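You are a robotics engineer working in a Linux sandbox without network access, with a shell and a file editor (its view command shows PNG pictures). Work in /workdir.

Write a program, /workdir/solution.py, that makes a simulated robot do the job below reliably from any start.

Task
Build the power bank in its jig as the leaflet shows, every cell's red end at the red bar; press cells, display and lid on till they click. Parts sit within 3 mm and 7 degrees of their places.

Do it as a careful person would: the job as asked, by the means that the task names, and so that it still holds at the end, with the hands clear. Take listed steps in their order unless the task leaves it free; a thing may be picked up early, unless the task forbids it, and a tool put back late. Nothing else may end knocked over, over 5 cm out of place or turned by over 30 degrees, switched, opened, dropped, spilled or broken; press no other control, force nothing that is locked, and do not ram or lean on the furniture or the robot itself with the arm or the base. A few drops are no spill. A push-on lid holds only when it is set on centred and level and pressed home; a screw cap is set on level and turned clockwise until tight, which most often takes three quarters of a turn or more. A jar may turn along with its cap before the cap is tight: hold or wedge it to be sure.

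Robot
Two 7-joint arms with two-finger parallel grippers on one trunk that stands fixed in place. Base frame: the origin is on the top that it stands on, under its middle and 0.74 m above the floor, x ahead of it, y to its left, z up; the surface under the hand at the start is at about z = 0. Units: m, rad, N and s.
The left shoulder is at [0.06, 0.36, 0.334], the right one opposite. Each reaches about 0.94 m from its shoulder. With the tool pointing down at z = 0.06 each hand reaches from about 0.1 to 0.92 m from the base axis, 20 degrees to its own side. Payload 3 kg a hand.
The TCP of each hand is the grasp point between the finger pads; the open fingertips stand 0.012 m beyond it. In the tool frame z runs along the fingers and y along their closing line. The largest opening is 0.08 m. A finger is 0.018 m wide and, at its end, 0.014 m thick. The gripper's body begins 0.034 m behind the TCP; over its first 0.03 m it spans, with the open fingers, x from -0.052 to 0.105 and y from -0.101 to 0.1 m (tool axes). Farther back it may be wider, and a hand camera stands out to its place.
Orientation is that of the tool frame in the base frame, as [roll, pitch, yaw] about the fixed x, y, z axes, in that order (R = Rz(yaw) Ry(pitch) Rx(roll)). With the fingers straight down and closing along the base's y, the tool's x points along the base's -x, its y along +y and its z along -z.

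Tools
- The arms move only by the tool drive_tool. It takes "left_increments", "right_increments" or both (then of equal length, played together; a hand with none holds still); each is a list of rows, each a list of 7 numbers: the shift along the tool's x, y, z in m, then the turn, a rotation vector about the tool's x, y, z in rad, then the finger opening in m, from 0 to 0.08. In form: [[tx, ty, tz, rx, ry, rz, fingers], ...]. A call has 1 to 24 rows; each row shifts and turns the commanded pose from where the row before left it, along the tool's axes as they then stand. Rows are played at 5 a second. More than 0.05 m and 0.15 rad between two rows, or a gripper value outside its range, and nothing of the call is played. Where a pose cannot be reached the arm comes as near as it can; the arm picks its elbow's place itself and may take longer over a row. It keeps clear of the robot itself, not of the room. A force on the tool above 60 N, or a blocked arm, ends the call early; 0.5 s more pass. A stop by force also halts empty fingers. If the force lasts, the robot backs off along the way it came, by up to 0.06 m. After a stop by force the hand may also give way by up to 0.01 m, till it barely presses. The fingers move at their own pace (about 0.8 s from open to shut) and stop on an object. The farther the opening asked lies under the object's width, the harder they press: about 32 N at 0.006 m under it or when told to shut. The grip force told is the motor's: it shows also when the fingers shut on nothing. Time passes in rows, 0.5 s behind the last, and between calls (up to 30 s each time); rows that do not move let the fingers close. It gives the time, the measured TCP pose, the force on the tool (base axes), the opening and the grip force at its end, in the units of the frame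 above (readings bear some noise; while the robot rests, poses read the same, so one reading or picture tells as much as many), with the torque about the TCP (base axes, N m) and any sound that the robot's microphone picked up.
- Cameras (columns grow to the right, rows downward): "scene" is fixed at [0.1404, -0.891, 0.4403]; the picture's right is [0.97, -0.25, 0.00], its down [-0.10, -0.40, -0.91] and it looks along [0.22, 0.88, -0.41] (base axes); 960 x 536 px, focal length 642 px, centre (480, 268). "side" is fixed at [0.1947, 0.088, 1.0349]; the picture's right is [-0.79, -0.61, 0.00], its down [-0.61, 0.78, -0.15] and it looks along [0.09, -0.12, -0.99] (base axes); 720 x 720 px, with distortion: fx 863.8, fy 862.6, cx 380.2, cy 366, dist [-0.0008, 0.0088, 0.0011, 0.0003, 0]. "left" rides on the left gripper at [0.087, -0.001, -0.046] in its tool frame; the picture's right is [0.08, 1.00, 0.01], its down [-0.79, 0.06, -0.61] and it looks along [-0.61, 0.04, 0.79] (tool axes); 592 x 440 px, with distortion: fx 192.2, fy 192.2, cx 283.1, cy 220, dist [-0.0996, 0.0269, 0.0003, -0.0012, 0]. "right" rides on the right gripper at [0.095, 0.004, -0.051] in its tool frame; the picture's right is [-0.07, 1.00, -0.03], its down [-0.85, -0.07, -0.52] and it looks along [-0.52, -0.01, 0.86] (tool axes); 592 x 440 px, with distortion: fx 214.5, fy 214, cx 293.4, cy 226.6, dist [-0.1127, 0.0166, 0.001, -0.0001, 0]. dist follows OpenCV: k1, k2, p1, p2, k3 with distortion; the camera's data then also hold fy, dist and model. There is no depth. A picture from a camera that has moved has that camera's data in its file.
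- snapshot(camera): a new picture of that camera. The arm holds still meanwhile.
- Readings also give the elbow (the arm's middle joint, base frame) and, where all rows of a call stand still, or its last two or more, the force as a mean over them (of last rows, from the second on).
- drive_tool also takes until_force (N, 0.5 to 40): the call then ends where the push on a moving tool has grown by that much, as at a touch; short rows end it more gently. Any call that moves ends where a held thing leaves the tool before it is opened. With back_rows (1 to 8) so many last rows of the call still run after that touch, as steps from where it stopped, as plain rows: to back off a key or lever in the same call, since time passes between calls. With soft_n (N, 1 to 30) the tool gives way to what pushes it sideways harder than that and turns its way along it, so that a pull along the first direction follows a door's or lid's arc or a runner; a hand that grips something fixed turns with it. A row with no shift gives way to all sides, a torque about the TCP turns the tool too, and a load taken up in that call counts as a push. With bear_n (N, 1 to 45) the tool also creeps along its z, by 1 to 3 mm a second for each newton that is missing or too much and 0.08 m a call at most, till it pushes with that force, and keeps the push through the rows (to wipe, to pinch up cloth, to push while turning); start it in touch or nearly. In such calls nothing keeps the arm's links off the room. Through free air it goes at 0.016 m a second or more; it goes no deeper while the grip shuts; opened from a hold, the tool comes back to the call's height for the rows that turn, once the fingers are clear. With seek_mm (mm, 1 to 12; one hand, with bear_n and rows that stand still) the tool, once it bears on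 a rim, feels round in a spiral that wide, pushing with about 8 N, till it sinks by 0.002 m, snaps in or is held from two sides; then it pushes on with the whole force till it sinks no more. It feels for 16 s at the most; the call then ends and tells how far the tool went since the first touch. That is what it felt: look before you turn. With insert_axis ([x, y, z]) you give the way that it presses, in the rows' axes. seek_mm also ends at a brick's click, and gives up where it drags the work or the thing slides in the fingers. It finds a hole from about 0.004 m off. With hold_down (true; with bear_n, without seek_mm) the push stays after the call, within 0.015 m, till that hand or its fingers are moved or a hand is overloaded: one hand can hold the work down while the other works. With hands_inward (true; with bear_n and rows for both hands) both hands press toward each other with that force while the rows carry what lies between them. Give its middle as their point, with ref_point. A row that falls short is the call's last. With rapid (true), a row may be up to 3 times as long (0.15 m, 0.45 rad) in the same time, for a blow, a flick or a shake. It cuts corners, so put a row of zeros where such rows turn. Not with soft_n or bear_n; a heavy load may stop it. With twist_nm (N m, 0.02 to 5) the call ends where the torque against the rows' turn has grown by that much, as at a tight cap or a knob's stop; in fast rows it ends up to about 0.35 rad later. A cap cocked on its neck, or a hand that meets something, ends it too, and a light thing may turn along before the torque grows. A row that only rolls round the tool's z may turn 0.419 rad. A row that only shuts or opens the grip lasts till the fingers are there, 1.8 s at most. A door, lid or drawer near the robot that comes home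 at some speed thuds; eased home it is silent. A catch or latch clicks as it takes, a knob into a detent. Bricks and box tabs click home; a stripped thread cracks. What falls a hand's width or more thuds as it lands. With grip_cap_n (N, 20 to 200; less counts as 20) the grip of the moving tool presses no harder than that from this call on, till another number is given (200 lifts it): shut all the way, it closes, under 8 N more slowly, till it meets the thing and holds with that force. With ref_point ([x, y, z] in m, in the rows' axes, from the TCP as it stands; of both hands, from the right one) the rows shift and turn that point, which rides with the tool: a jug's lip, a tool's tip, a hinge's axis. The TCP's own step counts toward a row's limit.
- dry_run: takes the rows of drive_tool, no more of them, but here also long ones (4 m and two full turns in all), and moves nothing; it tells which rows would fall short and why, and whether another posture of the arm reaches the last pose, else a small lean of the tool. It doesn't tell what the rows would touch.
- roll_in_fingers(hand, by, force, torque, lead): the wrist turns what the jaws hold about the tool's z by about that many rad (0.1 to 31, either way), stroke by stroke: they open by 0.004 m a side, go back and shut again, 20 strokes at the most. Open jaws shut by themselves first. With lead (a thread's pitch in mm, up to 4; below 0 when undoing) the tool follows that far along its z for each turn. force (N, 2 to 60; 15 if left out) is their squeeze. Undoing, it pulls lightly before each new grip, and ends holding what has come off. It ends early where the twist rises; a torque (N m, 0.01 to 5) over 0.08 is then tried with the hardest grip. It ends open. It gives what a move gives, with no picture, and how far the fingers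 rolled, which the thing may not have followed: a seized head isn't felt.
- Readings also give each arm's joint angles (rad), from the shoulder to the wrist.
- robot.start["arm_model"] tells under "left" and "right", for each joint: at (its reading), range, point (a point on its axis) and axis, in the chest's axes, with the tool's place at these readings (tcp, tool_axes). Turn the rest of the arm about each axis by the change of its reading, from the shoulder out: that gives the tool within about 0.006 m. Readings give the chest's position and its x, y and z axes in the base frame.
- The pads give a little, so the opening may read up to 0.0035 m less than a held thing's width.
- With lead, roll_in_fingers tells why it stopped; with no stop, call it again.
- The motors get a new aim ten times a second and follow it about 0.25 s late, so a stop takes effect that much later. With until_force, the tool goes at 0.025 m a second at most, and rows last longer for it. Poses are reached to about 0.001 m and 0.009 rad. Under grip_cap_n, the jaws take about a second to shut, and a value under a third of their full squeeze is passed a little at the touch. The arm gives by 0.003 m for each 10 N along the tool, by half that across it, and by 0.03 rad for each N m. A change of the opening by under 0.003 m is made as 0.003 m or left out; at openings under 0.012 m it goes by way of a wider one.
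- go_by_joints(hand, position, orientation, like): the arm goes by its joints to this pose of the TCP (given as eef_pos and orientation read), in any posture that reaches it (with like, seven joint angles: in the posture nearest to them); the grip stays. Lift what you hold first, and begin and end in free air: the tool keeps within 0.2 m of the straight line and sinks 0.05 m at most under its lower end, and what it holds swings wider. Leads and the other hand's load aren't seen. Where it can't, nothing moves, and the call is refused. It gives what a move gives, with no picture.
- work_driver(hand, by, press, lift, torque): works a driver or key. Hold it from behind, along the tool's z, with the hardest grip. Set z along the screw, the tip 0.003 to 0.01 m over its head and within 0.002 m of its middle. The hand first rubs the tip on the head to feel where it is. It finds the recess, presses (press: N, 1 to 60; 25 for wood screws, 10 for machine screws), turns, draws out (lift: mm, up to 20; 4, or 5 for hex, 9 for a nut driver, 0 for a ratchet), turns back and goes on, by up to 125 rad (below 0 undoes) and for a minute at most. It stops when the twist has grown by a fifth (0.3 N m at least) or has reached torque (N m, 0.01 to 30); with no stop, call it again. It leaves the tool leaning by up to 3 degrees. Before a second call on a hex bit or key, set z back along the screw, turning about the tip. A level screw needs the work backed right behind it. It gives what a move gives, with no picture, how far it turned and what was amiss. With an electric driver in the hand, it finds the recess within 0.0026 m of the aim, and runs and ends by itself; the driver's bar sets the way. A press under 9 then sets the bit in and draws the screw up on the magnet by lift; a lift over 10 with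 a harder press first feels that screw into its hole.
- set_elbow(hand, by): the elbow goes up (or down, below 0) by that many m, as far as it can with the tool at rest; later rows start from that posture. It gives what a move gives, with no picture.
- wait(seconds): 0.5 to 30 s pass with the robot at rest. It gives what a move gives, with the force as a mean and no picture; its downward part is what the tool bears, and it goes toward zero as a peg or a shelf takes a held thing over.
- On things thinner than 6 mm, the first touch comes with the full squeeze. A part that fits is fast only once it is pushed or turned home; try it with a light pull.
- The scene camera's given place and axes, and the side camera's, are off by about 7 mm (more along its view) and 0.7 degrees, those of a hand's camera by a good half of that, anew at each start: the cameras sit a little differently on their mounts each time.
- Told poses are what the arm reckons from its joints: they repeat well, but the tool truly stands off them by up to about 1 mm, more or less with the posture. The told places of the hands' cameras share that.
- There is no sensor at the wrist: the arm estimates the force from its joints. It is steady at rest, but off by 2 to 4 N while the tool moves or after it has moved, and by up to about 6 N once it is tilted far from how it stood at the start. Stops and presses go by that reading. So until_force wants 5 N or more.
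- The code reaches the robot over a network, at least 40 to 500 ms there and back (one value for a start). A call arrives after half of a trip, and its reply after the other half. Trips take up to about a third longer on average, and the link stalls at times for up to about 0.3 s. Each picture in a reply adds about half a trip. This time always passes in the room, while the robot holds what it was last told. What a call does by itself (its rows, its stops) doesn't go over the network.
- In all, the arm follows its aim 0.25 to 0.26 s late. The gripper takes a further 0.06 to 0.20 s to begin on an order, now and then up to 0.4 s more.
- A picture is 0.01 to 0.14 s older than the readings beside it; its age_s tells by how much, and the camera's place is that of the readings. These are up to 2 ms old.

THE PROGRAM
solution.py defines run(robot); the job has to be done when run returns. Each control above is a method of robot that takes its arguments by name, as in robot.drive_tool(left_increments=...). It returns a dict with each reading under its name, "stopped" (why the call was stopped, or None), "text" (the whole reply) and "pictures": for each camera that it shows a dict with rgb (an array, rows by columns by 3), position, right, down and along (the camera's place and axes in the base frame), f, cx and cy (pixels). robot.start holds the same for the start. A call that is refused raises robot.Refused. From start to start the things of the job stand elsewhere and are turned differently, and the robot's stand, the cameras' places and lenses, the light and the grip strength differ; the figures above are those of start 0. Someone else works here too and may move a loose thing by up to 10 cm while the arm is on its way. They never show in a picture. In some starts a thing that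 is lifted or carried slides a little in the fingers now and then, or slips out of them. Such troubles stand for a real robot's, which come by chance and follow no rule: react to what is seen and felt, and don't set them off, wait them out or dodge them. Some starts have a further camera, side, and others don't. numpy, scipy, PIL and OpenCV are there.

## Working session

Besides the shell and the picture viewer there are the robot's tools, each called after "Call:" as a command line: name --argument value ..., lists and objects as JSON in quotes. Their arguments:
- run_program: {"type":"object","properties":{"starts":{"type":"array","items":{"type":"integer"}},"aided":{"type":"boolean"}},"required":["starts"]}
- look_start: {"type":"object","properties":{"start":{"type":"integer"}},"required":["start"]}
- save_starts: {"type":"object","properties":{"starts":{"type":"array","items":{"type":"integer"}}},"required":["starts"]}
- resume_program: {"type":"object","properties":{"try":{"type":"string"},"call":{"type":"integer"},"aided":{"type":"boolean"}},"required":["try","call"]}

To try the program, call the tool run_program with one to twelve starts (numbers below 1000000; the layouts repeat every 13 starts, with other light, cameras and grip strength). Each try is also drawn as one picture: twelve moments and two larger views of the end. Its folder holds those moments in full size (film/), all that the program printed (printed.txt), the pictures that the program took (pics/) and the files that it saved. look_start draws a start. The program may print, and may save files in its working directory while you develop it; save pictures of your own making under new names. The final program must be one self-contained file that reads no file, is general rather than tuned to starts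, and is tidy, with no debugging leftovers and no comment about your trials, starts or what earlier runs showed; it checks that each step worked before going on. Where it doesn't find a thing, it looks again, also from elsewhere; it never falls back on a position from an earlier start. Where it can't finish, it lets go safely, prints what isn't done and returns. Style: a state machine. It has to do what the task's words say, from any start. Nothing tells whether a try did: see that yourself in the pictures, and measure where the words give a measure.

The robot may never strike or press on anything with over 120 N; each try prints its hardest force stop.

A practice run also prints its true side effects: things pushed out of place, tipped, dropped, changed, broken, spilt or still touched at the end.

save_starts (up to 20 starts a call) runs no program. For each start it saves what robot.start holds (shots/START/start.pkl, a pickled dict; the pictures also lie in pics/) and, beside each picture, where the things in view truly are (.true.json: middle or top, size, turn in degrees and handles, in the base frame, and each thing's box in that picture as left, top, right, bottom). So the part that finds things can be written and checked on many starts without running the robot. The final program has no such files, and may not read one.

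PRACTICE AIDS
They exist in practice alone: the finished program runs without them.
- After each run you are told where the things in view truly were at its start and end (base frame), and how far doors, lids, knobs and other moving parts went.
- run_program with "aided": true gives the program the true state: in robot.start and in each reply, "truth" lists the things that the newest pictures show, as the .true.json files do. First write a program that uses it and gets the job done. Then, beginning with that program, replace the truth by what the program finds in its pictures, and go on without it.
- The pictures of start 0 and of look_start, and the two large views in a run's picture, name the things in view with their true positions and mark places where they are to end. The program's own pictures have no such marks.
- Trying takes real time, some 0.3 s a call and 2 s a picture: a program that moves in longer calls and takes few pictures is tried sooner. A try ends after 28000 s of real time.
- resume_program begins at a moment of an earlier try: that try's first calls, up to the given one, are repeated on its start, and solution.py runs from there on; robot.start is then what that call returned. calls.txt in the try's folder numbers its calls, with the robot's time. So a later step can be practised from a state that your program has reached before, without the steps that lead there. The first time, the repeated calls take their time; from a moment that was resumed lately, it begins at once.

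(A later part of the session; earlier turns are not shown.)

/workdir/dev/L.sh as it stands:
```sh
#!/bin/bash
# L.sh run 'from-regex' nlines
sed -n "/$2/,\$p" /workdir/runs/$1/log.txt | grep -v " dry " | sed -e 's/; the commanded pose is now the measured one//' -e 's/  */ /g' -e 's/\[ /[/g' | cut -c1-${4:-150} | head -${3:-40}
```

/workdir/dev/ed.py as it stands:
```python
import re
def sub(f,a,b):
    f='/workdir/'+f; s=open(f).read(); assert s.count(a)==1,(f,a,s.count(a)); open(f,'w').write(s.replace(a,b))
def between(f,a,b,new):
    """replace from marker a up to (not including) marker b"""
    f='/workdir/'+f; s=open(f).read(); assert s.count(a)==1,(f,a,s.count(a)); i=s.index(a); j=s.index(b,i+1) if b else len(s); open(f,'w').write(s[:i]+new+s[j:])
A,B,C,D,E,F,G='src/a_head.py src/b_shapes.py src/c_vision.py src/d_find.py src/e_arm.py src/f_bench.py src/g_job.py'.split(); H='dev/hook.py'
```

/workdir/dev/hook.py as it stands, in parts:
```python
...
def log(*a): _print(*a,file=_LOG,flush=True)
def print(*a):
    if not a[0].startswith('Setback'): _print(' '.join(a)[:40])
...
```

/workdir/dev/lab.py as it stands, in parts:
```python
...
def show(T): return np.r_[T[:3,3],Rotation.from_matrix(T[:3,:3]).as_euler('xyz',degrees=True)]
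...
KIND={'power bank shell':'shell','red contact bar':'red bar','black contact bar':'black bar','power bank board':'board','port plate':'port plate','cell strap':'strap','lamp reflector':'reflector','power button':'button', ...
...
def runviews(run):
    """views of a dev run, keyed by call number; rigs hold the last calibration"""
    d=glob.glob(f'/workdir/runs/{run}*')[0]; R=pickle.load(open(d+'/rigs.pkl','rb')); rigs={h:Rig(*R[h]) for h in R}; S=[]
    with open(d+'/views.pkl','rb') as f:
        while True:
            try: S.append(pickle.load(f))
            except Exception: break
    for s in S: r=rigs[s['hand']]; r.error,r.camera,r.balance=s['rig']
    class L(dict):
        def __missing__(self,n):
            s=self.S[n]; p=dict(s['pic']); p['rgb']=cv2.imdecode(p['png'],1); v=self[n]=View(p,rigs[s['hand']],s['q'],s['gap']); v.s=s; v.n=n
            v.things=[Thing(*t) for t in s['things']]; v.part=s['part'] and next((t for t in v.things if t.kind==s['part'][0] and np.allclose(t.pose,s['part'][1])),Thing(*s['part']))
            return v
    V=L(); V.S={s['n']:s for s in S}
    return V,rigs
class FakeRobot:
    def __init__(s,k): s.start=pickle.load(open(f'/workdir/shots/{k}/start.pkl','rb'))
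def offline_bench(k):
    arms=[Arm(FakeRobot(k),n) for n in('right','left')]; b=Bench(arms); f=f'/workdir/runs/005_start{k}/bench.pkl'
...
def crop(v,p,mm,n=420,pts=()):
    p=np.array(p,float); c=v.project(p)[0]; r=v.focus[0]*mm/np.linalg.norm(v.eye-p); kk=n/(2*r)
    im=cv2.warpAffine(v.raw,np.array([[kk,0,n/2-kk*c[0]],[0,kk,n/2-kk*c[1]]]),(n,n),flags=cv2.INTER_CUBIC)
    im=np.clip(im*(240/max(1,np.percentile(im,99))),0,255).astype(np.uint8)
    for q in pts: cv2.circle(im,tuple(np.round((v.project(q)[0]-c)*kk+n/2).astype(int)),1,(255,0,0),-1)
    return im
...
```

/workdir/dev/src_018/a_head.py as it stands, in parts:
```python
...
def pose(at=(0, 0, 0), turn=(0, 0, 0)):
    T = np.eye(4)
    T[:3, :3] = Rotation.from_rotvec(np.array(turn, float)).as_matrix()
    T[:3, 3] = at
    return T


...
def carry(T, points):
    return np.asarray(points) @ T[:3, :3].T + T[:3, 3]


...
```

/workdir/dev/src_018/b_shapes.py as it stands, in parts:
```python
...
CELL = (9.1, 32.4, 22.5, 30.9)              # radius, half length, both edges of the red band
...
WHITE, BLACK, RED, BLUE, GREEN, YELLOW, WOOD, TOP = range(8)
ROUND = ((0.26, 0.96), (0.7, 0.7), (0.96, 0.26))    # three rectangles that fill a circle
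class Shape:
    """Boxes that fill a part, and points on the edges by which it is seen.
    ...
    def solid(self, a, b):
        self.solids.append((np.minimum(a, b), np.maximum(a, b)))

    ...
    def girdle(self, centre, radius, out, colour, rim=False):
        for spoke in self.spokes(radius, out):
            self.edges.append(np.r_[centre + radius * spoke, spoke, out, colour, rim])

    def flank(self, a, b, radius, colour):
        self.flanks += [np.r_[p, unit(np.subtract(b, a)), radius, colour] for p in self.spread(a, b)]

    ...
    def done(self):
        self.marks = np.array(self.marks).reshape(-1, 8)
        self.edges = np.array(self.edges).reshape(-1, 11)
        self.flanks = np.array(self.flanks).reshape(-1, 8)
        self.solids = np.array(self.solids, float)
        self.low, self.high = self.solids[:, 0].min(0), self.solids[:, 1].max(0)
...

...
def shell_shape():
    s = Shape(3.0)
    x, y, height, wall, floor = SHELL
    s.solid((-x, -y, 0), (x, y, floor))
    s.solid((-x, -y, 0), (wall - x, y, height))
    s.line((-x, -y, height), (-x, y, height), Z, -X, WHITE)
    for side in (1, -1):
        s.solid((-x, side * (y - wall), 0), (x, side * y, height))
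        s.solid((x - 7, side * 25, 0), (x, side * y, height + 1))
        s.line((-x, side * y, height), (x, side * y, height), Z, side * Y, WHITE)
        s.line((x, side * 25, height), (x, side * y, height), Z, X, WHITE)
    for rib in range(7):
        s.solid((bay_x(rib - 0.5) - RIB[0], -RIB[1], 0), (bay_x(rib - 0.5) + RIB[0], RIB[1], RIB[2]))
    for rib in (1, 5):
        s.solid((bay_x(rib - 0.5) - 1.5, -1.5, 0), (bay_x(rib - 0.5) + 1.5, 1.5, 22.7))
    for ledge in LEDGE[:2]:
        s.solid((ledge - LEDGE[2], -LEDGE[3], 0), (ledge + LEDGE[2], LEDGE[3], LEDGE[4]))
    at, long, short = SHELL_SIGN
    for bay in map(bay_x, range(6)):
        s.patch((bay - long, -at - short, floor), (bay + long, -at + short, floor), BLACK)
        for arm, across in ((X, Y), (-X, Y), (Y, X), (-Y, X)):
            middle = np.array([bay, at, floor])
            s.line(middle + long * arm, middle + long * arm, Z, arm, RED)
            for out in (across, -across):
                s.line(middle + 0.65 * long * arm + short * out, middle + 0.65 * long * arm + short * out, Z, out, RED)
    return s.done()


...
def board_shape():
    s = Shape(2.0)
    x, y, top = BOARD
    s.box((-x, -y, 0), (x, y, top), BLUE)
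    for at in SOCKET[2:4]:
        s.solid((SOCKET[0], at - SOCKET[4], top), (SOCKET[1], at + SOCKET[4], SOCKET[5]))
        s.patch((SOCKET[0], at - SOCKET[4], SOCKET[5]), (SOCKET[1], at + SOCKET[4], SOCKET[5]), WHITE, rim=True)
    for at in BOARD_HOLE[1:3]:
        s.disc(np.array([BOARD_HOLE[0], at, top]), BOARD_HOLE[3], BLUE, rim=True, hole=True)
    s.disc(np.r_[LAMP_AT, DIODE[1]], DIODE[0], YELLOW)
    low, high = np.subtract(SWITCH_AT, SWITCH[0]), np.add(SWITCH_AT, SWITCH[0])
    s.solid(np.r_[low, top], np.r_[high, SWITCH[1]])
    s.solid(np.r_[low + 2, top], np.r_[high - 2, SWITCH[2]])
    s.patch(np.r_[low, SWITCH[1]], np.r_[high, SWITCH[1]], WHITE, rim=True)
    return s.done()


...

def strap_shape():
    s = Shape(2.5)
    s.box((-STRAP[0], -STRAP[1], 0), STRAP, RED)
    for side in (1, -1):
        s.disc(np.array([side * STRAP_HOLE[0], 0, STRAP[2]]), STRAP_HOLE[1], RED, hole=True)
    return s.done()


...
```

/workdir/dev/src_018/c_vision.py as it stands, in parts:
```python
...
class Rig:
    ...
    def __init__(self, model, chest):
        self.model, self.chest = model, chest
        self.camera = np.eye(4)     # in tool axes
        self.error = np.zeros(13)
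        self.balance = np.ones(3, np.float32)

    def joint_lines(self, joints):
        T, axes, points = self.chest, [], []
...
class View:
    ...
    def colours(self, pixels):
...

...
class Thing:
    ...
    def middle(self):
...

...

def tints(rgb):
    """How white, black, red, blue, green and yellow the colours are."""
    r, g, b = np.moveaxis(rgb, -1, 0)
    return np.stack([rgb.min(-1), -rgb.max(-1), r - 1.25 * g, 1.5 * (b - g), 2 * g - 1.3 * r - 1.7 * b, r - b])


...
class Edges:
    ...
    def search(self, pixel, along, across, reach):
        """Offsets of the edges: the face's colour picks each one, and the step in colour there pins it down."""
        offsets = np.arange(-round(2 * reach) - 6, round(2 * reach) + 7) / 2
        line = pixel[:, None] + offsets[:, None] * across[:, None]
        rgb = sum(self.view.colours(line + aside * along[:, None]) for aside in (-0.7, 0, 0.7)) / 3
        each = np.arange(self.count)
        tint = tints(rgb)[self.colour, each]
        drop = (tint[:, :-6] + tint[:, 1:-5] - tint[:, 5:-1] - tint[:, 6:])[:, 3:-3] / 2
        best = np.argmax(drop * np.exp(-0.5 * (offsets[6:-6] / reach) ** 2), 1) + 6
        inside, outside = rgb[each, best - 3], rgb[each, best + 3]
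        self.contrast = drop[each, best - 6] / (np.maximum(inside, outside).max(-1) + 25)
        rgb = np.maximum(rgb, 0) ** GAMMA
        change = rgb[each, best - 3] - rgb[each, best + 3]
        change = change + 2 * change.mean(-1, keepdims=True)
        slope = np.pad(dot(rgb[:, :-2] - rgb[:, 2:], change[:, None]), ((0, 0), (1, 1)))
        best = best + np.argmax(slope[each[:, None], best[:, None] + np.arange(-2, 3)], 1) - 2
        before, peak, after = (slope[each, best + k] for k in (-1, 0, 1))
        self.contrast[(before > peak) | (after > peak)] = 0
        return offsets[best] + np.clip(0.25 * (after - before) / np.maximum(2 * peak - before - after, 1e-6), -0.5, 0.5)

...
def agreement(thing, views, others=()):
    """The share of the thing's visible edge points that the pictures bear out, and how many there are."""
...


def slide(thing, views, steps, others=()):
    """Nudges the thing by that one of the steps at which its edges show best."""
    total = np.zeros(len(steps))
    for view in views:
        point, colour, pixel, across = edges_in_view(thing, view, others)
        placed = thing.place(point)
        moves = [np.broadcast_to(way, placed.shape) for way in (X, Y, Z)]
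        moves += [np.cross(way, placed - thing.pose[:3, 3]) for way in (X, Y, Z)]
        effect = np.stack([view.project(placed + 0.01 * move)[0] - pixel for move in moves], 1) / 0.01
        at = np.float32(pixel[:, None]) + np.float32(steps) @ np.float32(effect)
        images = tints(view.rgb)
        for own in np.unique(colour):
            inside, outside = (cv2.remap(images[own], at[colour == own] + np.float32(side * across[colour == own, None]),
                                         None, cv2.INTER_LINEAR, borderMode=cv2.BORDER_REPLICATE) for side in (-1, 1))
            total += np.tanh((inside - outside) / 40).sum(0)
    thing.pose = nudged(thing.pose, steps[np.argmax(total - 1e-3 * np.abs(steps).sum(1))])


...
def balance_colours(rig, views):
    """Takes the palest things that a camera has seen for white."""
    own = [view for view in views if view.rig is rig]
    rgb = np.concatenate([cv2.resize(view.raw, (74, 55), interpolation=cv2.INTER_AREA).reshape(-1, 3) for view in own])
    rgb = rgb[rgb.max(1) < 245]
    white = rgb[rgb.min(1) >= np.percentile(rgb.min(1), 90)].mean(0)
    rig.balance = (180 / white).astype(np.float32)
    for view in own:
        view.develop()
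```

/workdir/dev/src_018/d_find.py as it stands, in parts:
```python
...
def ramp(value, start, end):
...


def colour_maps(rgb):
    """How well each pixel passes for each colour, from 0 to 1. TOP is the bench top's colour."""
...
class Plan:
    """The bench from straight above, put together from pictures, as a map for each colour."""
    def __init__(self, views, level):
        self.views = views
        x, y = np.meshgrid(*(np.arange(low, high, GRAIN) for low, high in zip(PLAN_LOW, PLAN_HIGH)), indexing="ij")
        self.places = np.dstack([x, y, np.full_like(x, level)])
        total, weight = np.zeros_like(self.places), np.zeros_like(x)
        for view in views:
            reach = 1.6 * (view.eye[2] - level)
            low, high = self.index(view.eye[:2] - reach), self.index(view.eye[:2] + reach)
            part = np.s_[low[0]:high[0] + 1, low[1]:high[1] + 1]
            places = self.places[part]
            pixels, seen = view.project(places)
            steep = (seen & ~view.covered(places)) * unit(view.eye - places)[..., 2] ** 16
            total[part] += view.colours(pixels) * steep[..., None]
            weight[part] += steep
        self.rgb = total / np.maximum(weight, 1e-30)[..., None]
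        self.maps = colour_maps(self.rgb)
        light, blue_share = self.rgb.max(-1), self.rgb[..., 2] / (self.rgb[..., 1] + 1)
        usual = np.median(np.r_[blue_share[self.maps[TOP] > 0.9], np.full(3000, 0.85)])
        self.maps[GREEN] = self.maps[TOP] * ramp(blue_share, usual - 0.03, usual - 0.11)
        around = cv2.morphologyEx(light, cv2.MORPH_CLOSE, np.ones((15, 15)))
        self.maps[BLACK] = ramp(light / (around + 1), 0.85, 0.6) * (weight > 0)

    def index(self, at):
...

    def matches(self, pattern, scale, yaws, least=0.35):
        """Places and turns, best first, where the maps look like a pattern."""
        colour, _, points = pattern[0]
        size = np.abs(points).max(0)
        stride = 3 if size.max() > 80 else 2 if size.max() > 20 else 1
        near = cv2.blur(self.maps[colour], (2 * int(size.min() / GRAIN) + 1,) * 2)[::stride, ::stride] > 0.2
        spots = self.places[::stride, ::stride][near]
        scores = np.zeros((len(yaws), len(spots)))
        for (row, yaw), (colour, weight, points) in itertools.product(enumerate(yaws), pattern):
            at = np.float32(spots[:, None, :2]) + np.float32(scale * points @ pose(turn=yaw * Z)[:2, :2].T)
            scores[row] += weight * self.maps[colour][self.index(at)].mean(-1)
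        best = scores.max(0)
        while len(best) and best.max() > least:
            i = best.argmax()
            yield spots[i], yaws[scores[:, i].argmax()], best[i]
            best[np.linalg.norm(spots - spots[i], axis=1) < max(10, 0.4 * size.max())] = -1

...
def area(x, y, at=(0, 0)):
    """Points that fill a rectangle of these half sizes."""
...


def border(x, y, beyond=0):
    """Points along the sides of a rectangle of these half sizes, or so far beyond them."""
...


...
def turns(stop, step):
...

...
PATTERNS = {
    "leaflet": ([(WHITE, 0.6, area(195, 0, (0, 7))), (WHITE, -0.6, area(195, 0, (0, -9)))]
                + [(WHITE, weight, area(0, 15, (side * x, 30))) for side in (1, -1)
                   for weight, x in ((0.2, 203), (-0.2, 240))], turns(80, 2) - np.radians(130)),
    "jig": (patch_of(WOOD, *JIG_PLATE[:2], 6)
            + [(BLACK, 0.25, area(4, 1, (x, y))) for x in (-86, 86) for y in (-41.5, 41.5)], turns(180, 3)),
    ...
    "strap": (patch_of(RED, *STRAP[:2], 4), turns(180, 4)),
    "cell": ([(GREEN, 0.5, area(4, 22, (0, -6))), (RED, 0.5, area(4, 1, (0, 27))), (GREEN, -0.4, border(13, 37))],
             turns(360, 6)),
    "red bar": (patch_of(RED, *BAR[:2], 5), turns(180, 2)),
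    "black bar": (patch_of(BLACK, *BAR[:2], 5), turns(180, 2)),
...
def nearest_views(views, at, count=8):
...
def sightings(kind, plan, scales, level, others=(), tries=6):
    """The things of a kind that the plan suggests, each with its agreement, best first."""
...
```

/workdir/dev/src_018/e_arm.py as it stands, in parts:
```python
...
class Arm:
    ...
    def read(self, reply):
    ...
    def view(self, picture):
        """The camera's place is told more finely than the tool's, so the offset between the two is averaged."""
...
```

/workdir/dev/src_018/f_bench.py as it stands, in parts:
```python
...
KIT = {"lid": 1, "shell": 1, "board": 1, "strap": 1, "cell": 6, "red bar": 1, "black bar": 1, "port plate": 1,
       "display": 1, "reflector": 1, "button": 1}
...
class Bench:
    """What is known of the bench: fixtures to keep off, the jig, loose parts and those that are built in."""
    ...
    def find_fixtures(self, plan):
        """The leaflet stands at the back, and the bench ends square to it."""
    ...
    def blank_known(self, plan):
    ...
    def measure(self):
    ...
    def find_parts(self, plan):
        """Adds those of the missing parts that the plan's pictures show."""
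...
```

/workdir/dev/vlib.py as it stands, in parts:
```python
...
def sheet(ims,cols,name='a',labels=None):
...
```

View /workdir/v/a.png

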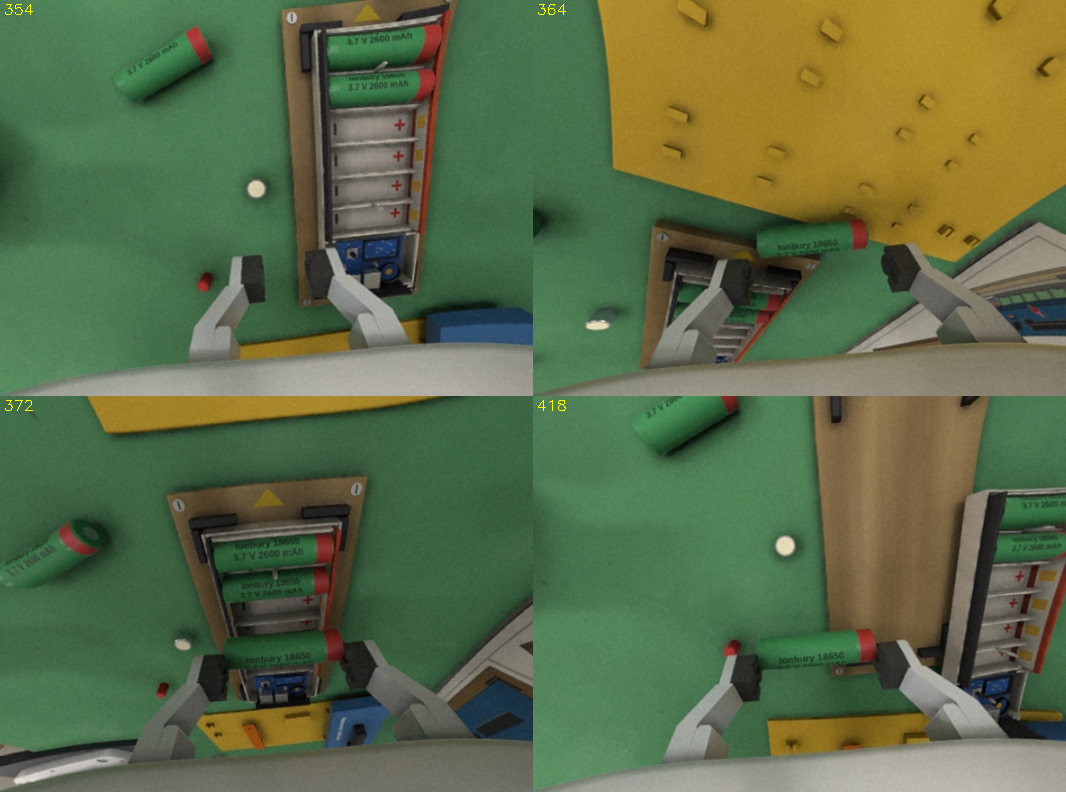

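```bash
cd /workdir && python - <<'E'
import glob,re,collections
R=collections.defaultdict(list)
for d in sorted(glob.glob('runs/01[78]_*')):
    L=open(d+'/log.txt').read().split('\n'); kind=None; seq=[]
    for i,l in enumerate(L):
        if l.startswith('== step'):
            if kind in('display','lid') and seq: R[kind].append((d[-2:],' '.join(seq[:22])))
            kind=l.split()[3]; seq=[]; held=False
        if l.startswith('  approach'): seq.append('drop'+l.split('drop ')[1].split()[0])
        if 'bring hold' in l: held=True
        m=re.search(r'feel \[(.*?)\] z (\S+) F \[(.*?)\] gap (\S+)',l)
        if m and held: seq.append(f"{float(m[2]):.1f}/{float(m[3].split()[2]):.0f}" if seq and ('/' in seq[-1] or '*' in seq[-1] or 'T' in seq[-1]) else (f"T{float(m[1].split()[2])-4:.1f}({float(m[2]):.1f})" if float(m[4])<1 else f"in{float(m[1].split()[2]):.1f}"))
        if 'heard' in l: seq.append('*')
for k,v in R.items():
    print(k)
    for x in v[:14]: print('  ',*x)
E
dev/L.sh 018_start37 "scale" 1 200;  dev/L.sh 018_start37 "step 5 cell" 200 | grep -v "feel\|home\|hold\|next_step" | head -30
```

```text
display
   17 drop1.8 in0.7 T3.4(35.3) 35.1/3 35.0/10 34.7/17 34.6/20 34.2/27 34.2/34 33.6/39 33.3/42 33.1/47 33.2/56
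   19 drop0.0 in2.6
   19 drop1.8 in0.6 T1.9(33.7) 33.6/5 33.3/13 33.2/16 33.2/21 * 32.0/25 32.0/35
   23 drop1.8 in0.1 T1.7(35.7) 35.4/6 * 34.2/12 33.9/21
   28 drop1.6 in-0.3 T2.0(38.0) 37.7/3 * 36.5/9 36.4/13
   29 drop1.1 in0.8 T1.7(35.5) 35.4/6 35.2/14 35.2/19 34.8/26
   29 *
   31 drop1.6 in0.1 T1.7(32.9) 32.7/8 32.4/19 * 31.3/19 31.2/24
   32 drop2.0 in-0.5 * 32.8/2 32.3/8 32.2/13
   34 drop0.0
   35 drop1.2 in1.6
   35 drop1.7 in-0.2 T1.8(38.8) 38.6/8 38.4/18 38.0/26
   35 *
   35 drop1.7 in0.3 T0.4(37.4) 37.2/8 36.9/16 36.7/22 36.6/25
lid
   23 drop0.0 in2.0 T2.1(57.2) 57.1/6 57.0/15 * 56.0/20 56.0/29
   28 drop0.0 in1.8
   28 drop0.0 in1.2 T2.0(57.1) 57.0/7 56.9/13 56.8/18 * 56.0/27 56.0/32
   29 drop0.0 in7.7 in0.9 * 55.7/0 55.7/9 55.6/15 40.4/1 40.2/6 40.0/14 40.3/2 40.2/6 40.0/16
   29 drop0.0 in4.6 in0.9 T2.0(55.7) 55.7/6 55.6/13 55.6/19 55.5/27 55.5/31 55.4/41 55.4/45 55.3/56 40.4/2 40.2/6 40.0/14 40.0/19 39.9/27 39.6/32 39.5/38 39.5/45 39.5/50 40.2/2
   29 drop0.0 in4.6 in3.2 in1.1 T1.9(55.7) 55.6/8 55.6/16 55.5/20 55.5/29 55.4/34 55.4/40 55.3/46 55.3/54 40.4/2 40.3/7 40.1/15 40.0/22 39.9/30 39.6/36 39.5/42 39.4/49 40.4/1
   29 drop0.0 in5.2 in2.7 T2.0(55.7) 55.7/7 55.6/16 55.5/22 55.5/33 55.4/38 55.4/48 40.3/1 40.1/6 39.9/14 39.8/20 39.9/30 39.9/34 39.8/39 39.7/48 40.3/2 40.2/6 40.0/18 39.9/25
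   29 drop0.0 in5.1 in1.0 T2.1(55.8) 55.8/6 55.7/14 55.6/21 55.6/29 55.5/35 55.5/46 55.4/52 40.4/1 40.3/6 40.1/14 40.0/19 39.9/24 39.7/32 39.6/38 39.5/47 39.4/50 40.3/1 40.2/7
   31 drop0.0 in1.7 T2.5(52.9) 52.7/7 52.6/15 52.5/20 52.4/27 * 51.2/33 51.1/38
   35 drop0.0 in7.9 in0.4 T1.8(58.4) 58.2/10 58.1/16 58.1/23 58.0/32 * 56.8/35 56.7/45
 scale 0.9874 level -6.39 missing ['cell'] [('leaflet', array([513., 44.])), ('neighbours', array([521., -496.]))] [293.01 6.37 1.5 -0. -0. -88.4 ]
== step 5 cell call 279 t 598
 [282] untwist
 search -> make_room
 make_room -> approach
 sight [332, 335] [0.16 -0.11 -0.65 -0. -0. -0.06] [0.74 0.85] foot 10.06
 sight [332, 335, 338] [-0.21 -0.02 0.22 -0. -0. 0.04] [0.74 0.86 0.69] foot 10.28
 approach right grip 14 at 0 cost 0.1 drop 0.0 [453. -199. 33.] [-0. 0. 1.6] [0. -0. 1.6]
 [345] stopped in row 11 (right hand): the held thing left the tool
 !! bring [345] the right arm was stopped: stopped in row 11 (right hand): the held thing left the tool
== step 5 cell call 348 t 665
== step 5 cell call 360 t 677
 search -> make_room
 make_room -> approach
 sight [410, 413] [0.28 -0.18 -0.07 0. -0. 0.01] [0.81 0.9 ] foot -0.71
 sight [410, 413, 416] [-0.24 -0.05 0.15 -0. -0. -0.01] [0.81 0.84 0.66] foot -0.56
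 approach right grip 14 at 0 cost 0.2 drop 0.0 [410. 8. 22.] [-0. 0. 1.6] [0. -0. 0.9]
== step 5 cell call 428 t 745
== step 5 cell call 440 t 756
 sight [446, 449] [-1.44 0.04 -0.25 -0. 0. -3.26] [0.62 0.75] foot 0.71
 sight [446, 449, 453] [-0.01 -0.08 -0.11 0. 0. 0.03] [0.62 0.74 0.51] foot 0.60
 approach left grip 65 at 0 cost 2.7 drop 6.6 [119. 108. 14.] [0.17 0.58 -0.28] [-0. -0. -1.54]
 [475] heard: snap
 base [480, 483] [0.63 0.48 -0.13] 0.96 [1.06 -0.21 -0.17] 0.68
 verdict True [0.5 0.15] felt True share 0.39
== step 6 cell call 483 t 815
 !! search [529] no cell is in sight
== step 6 cell call 530 t 859
 [558] untwist
 !! search [579] no cell is in sight
== step 6 cell call 580 t 906
```

```bash
cd /workdir/dev && cat >> lab.py <<'E'
def survey_views(run):
    V,rigs=runviews(run); ns=[n for n,s in V.S.items() if s['state']=='survey']; S=V.S[max(ns)]
    late=next(s for n,s in V.S.items() if n>max(ns)); jig=Thing(*late['things'][0]); level=jig.pose[2,3]-8*jig.scale
    T=[]
    for n in ns[:30]:
        for x in V.S[n]['truth'] or []:
            c=1000*np.array(x['centre'])
            if x['name'] in KIND and not any(k==KIND[x['name']] and np.linalg.norm(c-o)<12 for k,o,_ in T): T.append((KIND[x['name']],c,x['yaw']))
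    return [V[n] for n in ns[:30]],jig,level,T
def planim(p,im=None):
    im=np.clip(p.rgb*1.3,0,255) if im is None else np.dstack([im*255]*3)
    return im.astype(np.uint8)[::-1,::-1]
E
cat > t13.py <<'E'
exec(open('lab.py').read())
ims=[]
for k in (37,27,38):
    W,jig,level,T=survey_views(f'018_start{k}'); p=Plan(W,level+10)
    ims+=[cv2.resize(x[110:440,160:490],None,fx=1.3,fy=1.3) for x in (planim(p),planim(p,p.maps[GREEN]),planim(p,p.maps[RED]))]
    print(k,np.median(p.rgb[p.maps[TOP]>.9],0),[p.rgb[p.index(c[:2])].round() for kk,c,_ in T if kk=='cell'])
sheet(ims,3)
E
python t13.py
```

```text
37 [ 71.48 119.87  84.74] [array([ 49., 101.,  74.]), array([45., 92., 67.]), array([ 51., 105.,  77.]), array([ 53., 104.,  77.]), array([ 61., 125.,  91.]), array([ 65., 128.,  94.])]
27 [ 67.02 109.38  90.63] [array([ 73., 131., 101.]), array([ 68., 126.,  95.]), array([ 62., 107.,  81.]), array([ 55., 101.,  76.]), array([ 65., 121.,  91.]), array([ 58., 108.,  80.])]
38 [ 69.39 113.57  83.52] [array([ 62., 119.,  86.]), array([ 70., 137.,  98.]), array([ 66., 127.,  93.]), array([ 70., 138.,  98.]), array([ 69., 140., 101.]), array([ 56., 122.,  89.])]
```

View /workdir/v/a.png

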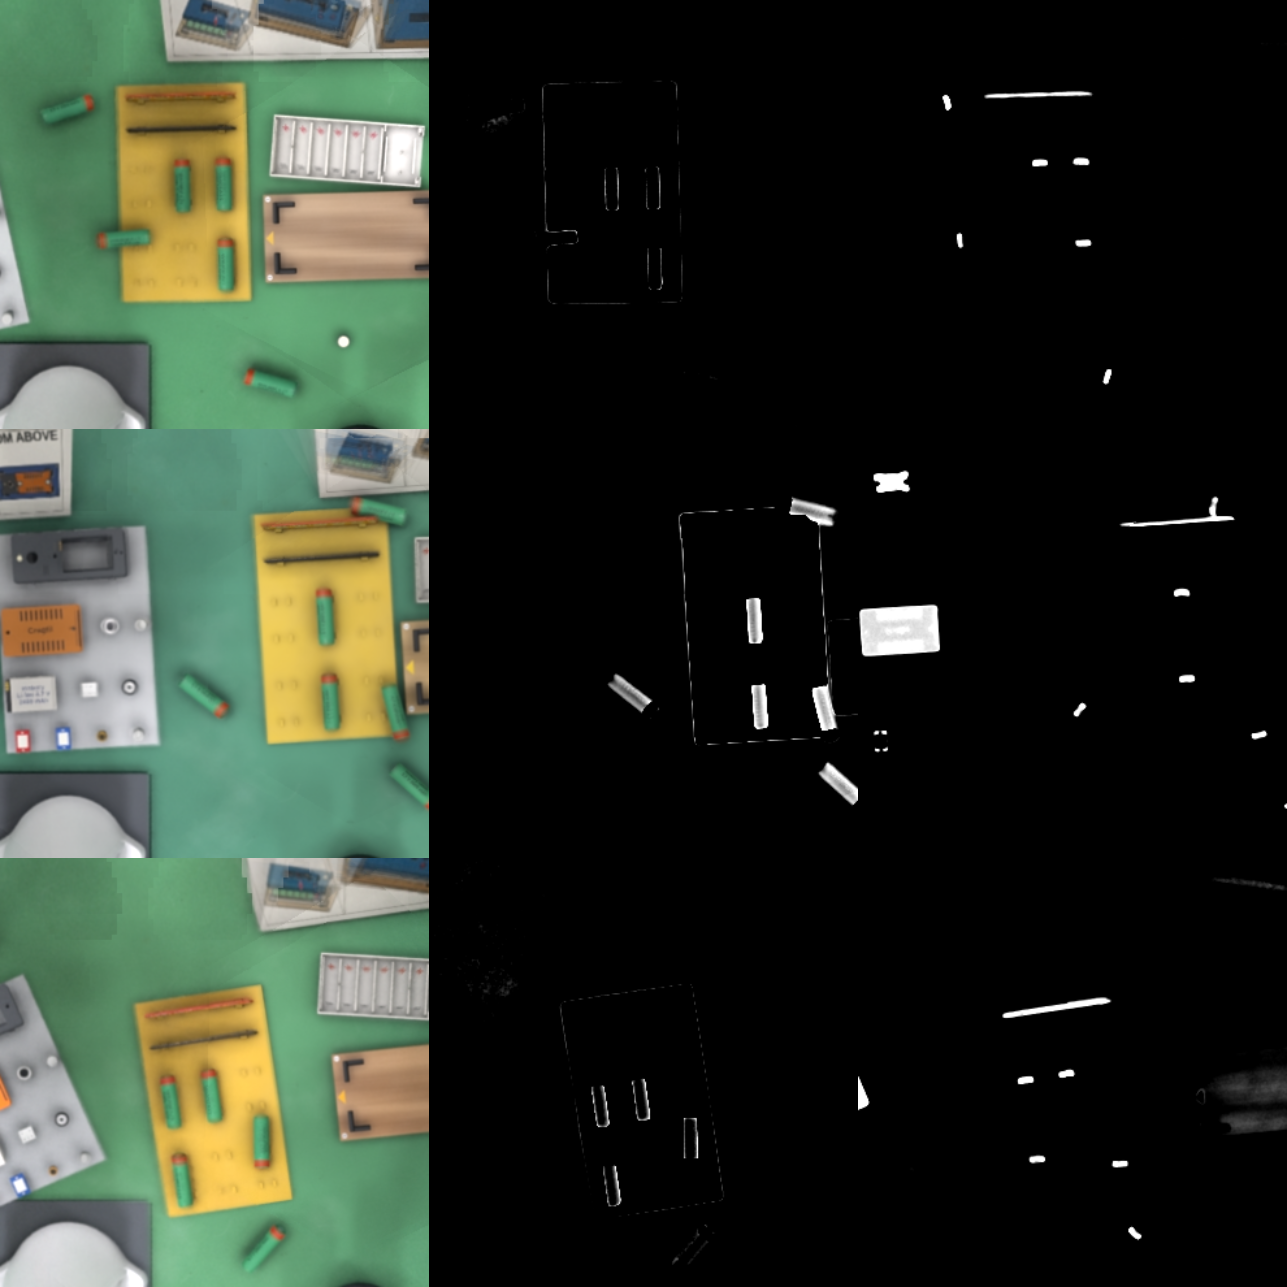

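```bash
cd /workdir/dev && cat > t17.py <<'E'
exec(open('lab.py').read())
out={}
for d in sorted(glob.glob('/workdir/runs/01[378]_*')):
    r=d.split('/')[-1]; W,jig,level,T=survey_views(r); row={}
    for hand in ('left','right'):
        p=Plan([v for v in W if v.s['hand']==hand],level+14)
        top=np.median(p.rgb[p.maps[TOP]>.9],0)
        cs=[p.rgb[p.index(c[:2])] for kk,c,_ in T if kk=='cell' and (hand=='left' or c[1]<150)]
        row[hand]=(top,np.median(cs,0) if cs else top*np.nan)
    f=lambda c:f'{c[0]/c[1]:.2f} {c[2]/c[1]:.2f}'
    print(r[-2:].strip('t'),'|'.join(f' top {f(t)} g{t[1]:.0f} cell {f(c)} ' for t,c in row.values())); out[r]=row
pickle.dump(out,open('/tmp/cols.pkl','wb'))
E
python t17.py
```

```text
0  top 0.65 0.98 g133 cell 0.49 0.71 | top 0.62 0.95 g137 cell 0.47 0.68 
11  top 0.63 0.88 g112 cell 0.48 0.59 | top 0.57 0.85 g125 cell 0.41 0.53 
12  top 0.66 0.72 g101 cell 0.41 0.64 | top 0.63 0.72 g101 cell 0.39 0.65 
4  top 0.63 0.83 g139 cell 0.43 0.57 | top 0.62 0.86 g130 cell nan nan 
5  top 0.57 0.96 g118 cell 0.49 0.63 | top 0.62 0.98 g120 cell 0.54 0.68 
8  top 0.63 0.86 g116 cell 0.50 0.58 | top 0.64 0.87 g130 cell 0.51 0.59 
13  top 0.66 0.93 g109 cell 0.46 0.64 | top 0.69 0.95 g110 cell 0.52 0.71 
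14  top 0.67 0.89 g123 cell 0.52 0.62 | top 0.69 0.90 g135 cell 0.56 0.64 
15  top 0.70 0.74 g101 cell 0.44 0.60 | top 0.71 0.80 g109 cell 0.44 0.68 
16  top 0.54 0.78 g144 cell 0.40 0.66 | top 0.53 0.80 g152 cell 0.39 0.69 
17  top 0.58 0.74 g112 cell 0.39 0.60 | top 0.61 0.76 g101 cell nan nan 
18  top 0.62 0.90 g111 cell 0.50 0.72 | top 0.66 0.93 g103 cell 0.57 0.79 
19  top 0.60 0.79 g133 cell 0.53 0.60 | top 0.60 0.82 g131 cell 0.55 0.65 
20  top 0.66 0.73 g108 cell 0.40 0.56 | top 0.69 0.78 g121 cell 0.48 0.66 
21  top 0.66 0.78 g120 cell 0.51 0.72 | top 0.63 0.77 g103 cell 0.46 0.70 
22  top 0.65 0.83 g148 cell 0.47 0.54 | top 0.66 0.86 g146 cell nan nan 
23  top 0.66 0.94 g131 cell 0.51 0.59 | top 0.69 0.98 g130 cell 0.52 0.66 
26  top 0.66 0.74 g97 cell 0.51 0.69 | top 0.66 0.77 g102 cell 0.53 0.71 
27  top 0.61 0.84 g111 cell 0.56 0.77 | top 0.61 0.81 g113 cell 0.54 0.74 
28  top 0.67 0.85 g118 cell 0.51 0.69 | top 0.63 0.81 g115 cell 0.46 0.62 
29  top 0.63 0.83 g146 cell 0.49 0.59 | top 0.58 0.83 g138 cell 0.41 0.56 
30  top 0.52 0.78 g128 cell 0.43 0.59 | top 0.54 0.79 g141 cell nan nan 
31  top 0.63 0.87 g93 cell 0.49 0.60 | top 0.65 0.90 g97 cell 0.53 0.68 
32  top 0.60 0.70 g134 cell 0.43 0.66 | top 0.59 0.67 g122 cell 0.41 0.64 
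33  top 0.60 0.69 g120 cell 0.52 0.65 | top 0.59 0.64 g114 cell 0.50 0.60 
34  top 0.60 0.92 g116 cell 0.38 0.64 | top 0.62 0.93 g112 cell 0.39 0.67 
35  top 0.68 0.75 g114 cell 0.48 0.71 | top 0.69 0.78 g126 cell nan nan 
37  top 0.60 0.71 g108 cell 0.50 0.74 | top 0.60 0.71 g131 cell 0.52 0.74 
38  top 0.63 0.73 g121 cell 0.51 0.72 | top 0.59 0.74 g113 cell 0.45 0.73 
```

```bash
cd /workdir && cat > /tmp/e.py <<'E'
exec(open('/workdir/dev/ed.py').read())
sub(C,'''        self.balance = np.ones(3, np.float32)
''','''        self.balance = np.ones(3, np.float32)
        self.green = np.zeros(3, np.float32)    # weights that tell how much greener than the bench top a colour is
''')
sub(C,'def tints(rgb):','def tints(rgb, rig):')
sub(C,'2 * g - 1.3 * r - 1.7 * b, r - b])','rgb @ rig.green, r - b])')
sub(C,'tint = tints(rgb)[self.colour, each]','tint = tints(rgb, self.view.rig)[self.colour, each]')
sub(C,'images = tints(view.rgb)','images = tints(view.rgb, view.rig)')
sub(C,'''    rig.balance = (180 / white).astype(np.float32)
''','''    rig.balance = (180 / white).astype(np.float32)
    rgb = rgb * rig.balance
    r, g, b = np.median(rgb[colour_maps(rgb[None])[TOP][0] > 0.5], axis=0)
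    rig.green = np.float32([-2.4, (2.4 * r + 1.4 * b) / g, -1.4])
''')
sub(C,'"""Takes the palest things that a camera has seen for white."""','"""Takes the palest things that a camera has seen for white, and the commonest green for the bench top\'s."""')
sub(D,'total, weight = np.zeros_like(self.places), np.zeros_like(x)','total, green, weight = np.zeros_like(self.places), np.zeros_like(x), np.zeros_like(x)')
sub(D,'''            total[part] += view.colours(pixels) * steep[..., None]
''','''            colours = view.colours(pixels) * steep[..., None]
            total[part] += colours
            green[part] += colours @ view.rig.green
''')
between(D,'        light, blue_share =','        around = cv2','''        self.maps[GREEN] = self.maps[TOP] * np.sqrt(ramp(green / (total[..., 1] + 1e-30), 0.03, 0.4))
        light = self.rgb.max(-1)
''')
sub(D,'''        size = np.abs(points).max(0)
''','''        centre = points.mean(0)
        size = np.abs(points - centre).max(0)
''')
sub(D,'np.float32(scale * points @ pose(turn=yaw * Z)[:2, :2].T)','np.float32(scale * (points - centre) @ pose(turn=yaw * Z)[:2, :2].T)')
sub(D,'''            yield spots[i], yaws[scores[:, i].argmax()], best[i]
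''','''            yaw = yaws[scores[:, i].argmax()]
            yield carry(pose(spots[i], yaw * Z), np.r_[-scale * centre, 0]), yaw, best[i]
''')
between(D,'    "cell": ([(GREEN','    "red bar": (patch','''    "cell": ([(RED, 0.5, area(5, 1, (0, 27))), (RED, -0.4, border(10, 5, 5) + (0, 27)), (TOP, 0.15, area(4, 22, (0, -6))),
              (GREEN, 0.45, area(4, 22, (0, -6))), (GREEN, -0.4, border(13, 37))], turns(360, 5)),
''')
between(B,'''    s = Shape(2.0)
    radius, end, band''','def strap_shape','''    s = Shape(3.0)
    radius, end, band, band_end = CELL
    for wide, high in ROUND:
        s.solid((-wide * radius, -end, -high * radius), (wide * radius, end, high * radius))
    s.flank((2 - end) * Y, (band - 1) * Y, radius, GREEN)
    s.girdle(-end * Y, radius - 0.3, -Y, GREEN, rim=True)
    s.spacing = 1.4
    s.flank((band + 1) * Y, (end - 2) * Y, radius, RED)
    s.girdle(band * Y, radius, -Y, RED)
    s.girdle(band_end * Y, radius, Y, RED)
    return s.done()


''')
sub('dev/lab.py','''    V=L(); V.S={s['n']:s for s in S}
''','''    V=L(); V.S={s['n']:s for s in S}
    for r in rigs.values():
        b=r.balance; own=[V[s['n']] for s in [s for s in S if rigs[s['hand']] is r][:15]]
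        if own: balance_colours(r,own)
''')
E
python /tmp/e.py && cd dev && cat > t18.py <<'E'
exec(open('lab.py').read())
class A:
    def __init__(s,y): s.shoulder=np.array([60,y,334.])
def bench_of(r):
    W,jig,level,T=survey_views(r); b=Bench([A(-360),A(360)]); b.plan=Plan(W,6); b.find_fixtures(b.plan); b.jig=jig; b.measure(); return b,W,T
def test(r):
    b,W,T=bench_of(r); b.find_parts(b.plan); out=[]
    for k,c,yaw in T:
        m=[t for t in b.loose if t.kind==k and np.linalg.norm(t.middle-c)<12]
        if not m: out.append(f'MISS {k} {c[:2]}')
        elif np.linalg.norm(m[0].middle-c)>2.5: out.append(f'off {k} {(m[0].middle-c).round()}')
    for t in b.loose:
        if not any(t.kind==k and np.linalg.norm(t.middle-c)<12 for k,c,_ in T): out.append(f'FALSE {t.kind} {t.middle.round()}')
    sh={}
    for t in b.loose: sh[t.kind]=min(sh.get(t.kind,1),agreement(t,nearest_views(W,t.middle),b.parts)[0])
    return r[1:3]+'_'+r.split('start')[1],out,{k:round(float(v),2) for k,v in sh.items() if v<0.58}
if __name__=='__main__':
    import multiprocessing as mp; cv2.setNumThreads(1)
    runs=[d.split('/')[-1] for d in sorted(glob.glob('/workdir/runs/'+sys.argv[1]))]
    with mp.Pool(2) as P:
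        for x in P.imap(test,runs): print(*x,flush=True)
E
export OMP_NUM_THREADS=1 OPENBLAS_NUM_THREADS=1; time python t18.py '01[78]_*'
```

```text
17_13 [] {}
17_14 ['off red bar [0. 1. 3.]', 'MISS cell [481. -23.]'] {'red bar': 0.43}
17_15 [] {}
17_16 ['off cell [-2.  1.  2.]'] {'cell': 0.54, 'display': 0.54}
17_17 [] {}
17_18 ['MISS port plate [ 245. -160.]'] {}
17_19 [] {}
17_20 [] {}
17_21 ['off red bar [-2.  0.  2.]'] {}
17_22 [] {}
17_23 [] {}
18_26 [] {}
18_27 [] {'red bar': 0.51}
18_28 ['off red bar [-2.  1.  3.]'] {}
18_29 [] {'cell': 0.43, 'display': 0.5}
18_30 [] {}
18_31 ['MISS port plate [ 245. -160.]'] {}
18_32 ['MISS port plate [ 217. -204.]', 'FALSE port plate [159. 365.   2.]'] {'port plate': 0.09}
18_33 ['off red bar [-0. -1.  4.]'] {'red bar': 0.51}
18_34 ['FALSE display [489.  34.  -2.]'] {}
18_35 [] {}
18_37 [] {}
18_38 [] {}
real	4m48.898s
user	9m11.280s
sys	0m1.284s
```

```bash
cd /workdir/dev && cat > t13.py <<'E'
__name__='x'; exec(open('t18.py').read())
ims=[]
for r,kind,at in (('018_start31','port plate',(245,-160,5)),('018_start32','port plate',(217,-204,5)),('018_start34','display',(489,34,-2))):
    b,W,T=bench_of(r); p=b.plan; K=dict(KIT)
    for k in list(KIT)[list(KIT).index(kind):]: KIT[k]=0
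    b.find_parts(p); KIT.update(K); b.blank_known(p)
    print(r,[(a[:2].round(),round(s,2)) for a,y,s in itertools.islice(p.matches(*PATTERNS[kind][:1],b.scale,PATTERNS[kind][1],0.2),14)])
    for t,sh in sightings(kind,p,(b.scale,),b.level+4,b.parts,6)[:3]: print('   ',show(t.pose).round(),round(sh,2))
    i,j=p.index(np.array(at[:2])); sl=np.s_[max(0,i-45):i+45,j-45:j+45]
    ims+=[cv2.resize(x[::-1,::-1],(330,330)) for x in (np.clip(p.rgb[sl]*1.3,0,255),np.dstack([p.maps[BLACK][sl]*255]*3))]+[crop(v,at,45,330) for v in nearest_views(W,np.array(at,float))[:2]]
sheet(ims,4)
E
python t13.py | sed -e 's/array//g' -e 's/np.float64//g'
```

```text
018_start31 [(([490., -15.]), (1.0)), (([490.,  -2.]), (1.0)), (([490.,  10.]), (1.0)), (([490.,  23.]), (1.0)), (([490.,  36.]), (1.0)), (([490.,  49.]), (1.0)), (([490.,  62.]), (1.0)), (([490.,  97.]), (1.0)), (([ 247., -159.]), (1.0)), (([340., 129.]), (0.91)), (([ 612., -262.]), (0.91)), (([ 602., -252.]), (0.86)), (([487., 183.]), (0.85)), (([490., -31.]), (0.84))]
    [490.   5. -18.   2. -34. 179.] 0.69
    [490. -15. -19.   1. -35. 179.] 0.67
    [ 492.   28.  -19.   -2.  -22. -176.] 0.52
018_start32 [(([ 487., -114.]), (1.0)), (([496., -34.]), (1.0)), (([500., -12.]), (1.0)), (([164., 362.]), (0.99)), (([490., -92.]), (0.99)), (([ 164., -342.]), (0.99)), (([ 221., -204.]), (0.98)), (([493., -63.]), (0.98)), (([ 164., -300.]), (0.98)), (([ 167., -422.]), (0.98)), (([186., 138.]), (0.96)), (([ 484., -137.]), (0.95)), (([ 535., -559.]), (0.94)), (([ 164., -319.]), (0.94))]
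    [506.  -7. -25.   2. -18. 172.] 0.68
    [501. -34. -24.  -1.  21.  -8.] 0.68
    [ 490. -116.  -23.    2.   23.   -4.] 0.67
018_start34 [(([285.,  26.]), (0.39)), (([ 626., -249.]), (0.38)), (([488.,  33.]), (0.37)), (([464.,  34.]), (0.35)), (([296.,  33.]), (0.35)), (([450.,  36.]), (0.34)), (([284.,  15.]), (0.33)), (([477.,  34.]), (0.33)), (([ 349., -175.]), (0.32)), (([ 279., -169.]), (0.32)), (([133., 170.]), (0.32)), (([373.,  23.]), (0.31)), (([538.,  52.]), (0.31)), (([ 272., -161.]), (0.31))]
    [489.  34.  -7.   0.   1.  85.] 0.59
    [297.  33.  -1. -13.   7.  82.] 0.53
    [ 620. -247.    0.   -1.    3.  128.] 0.04
```

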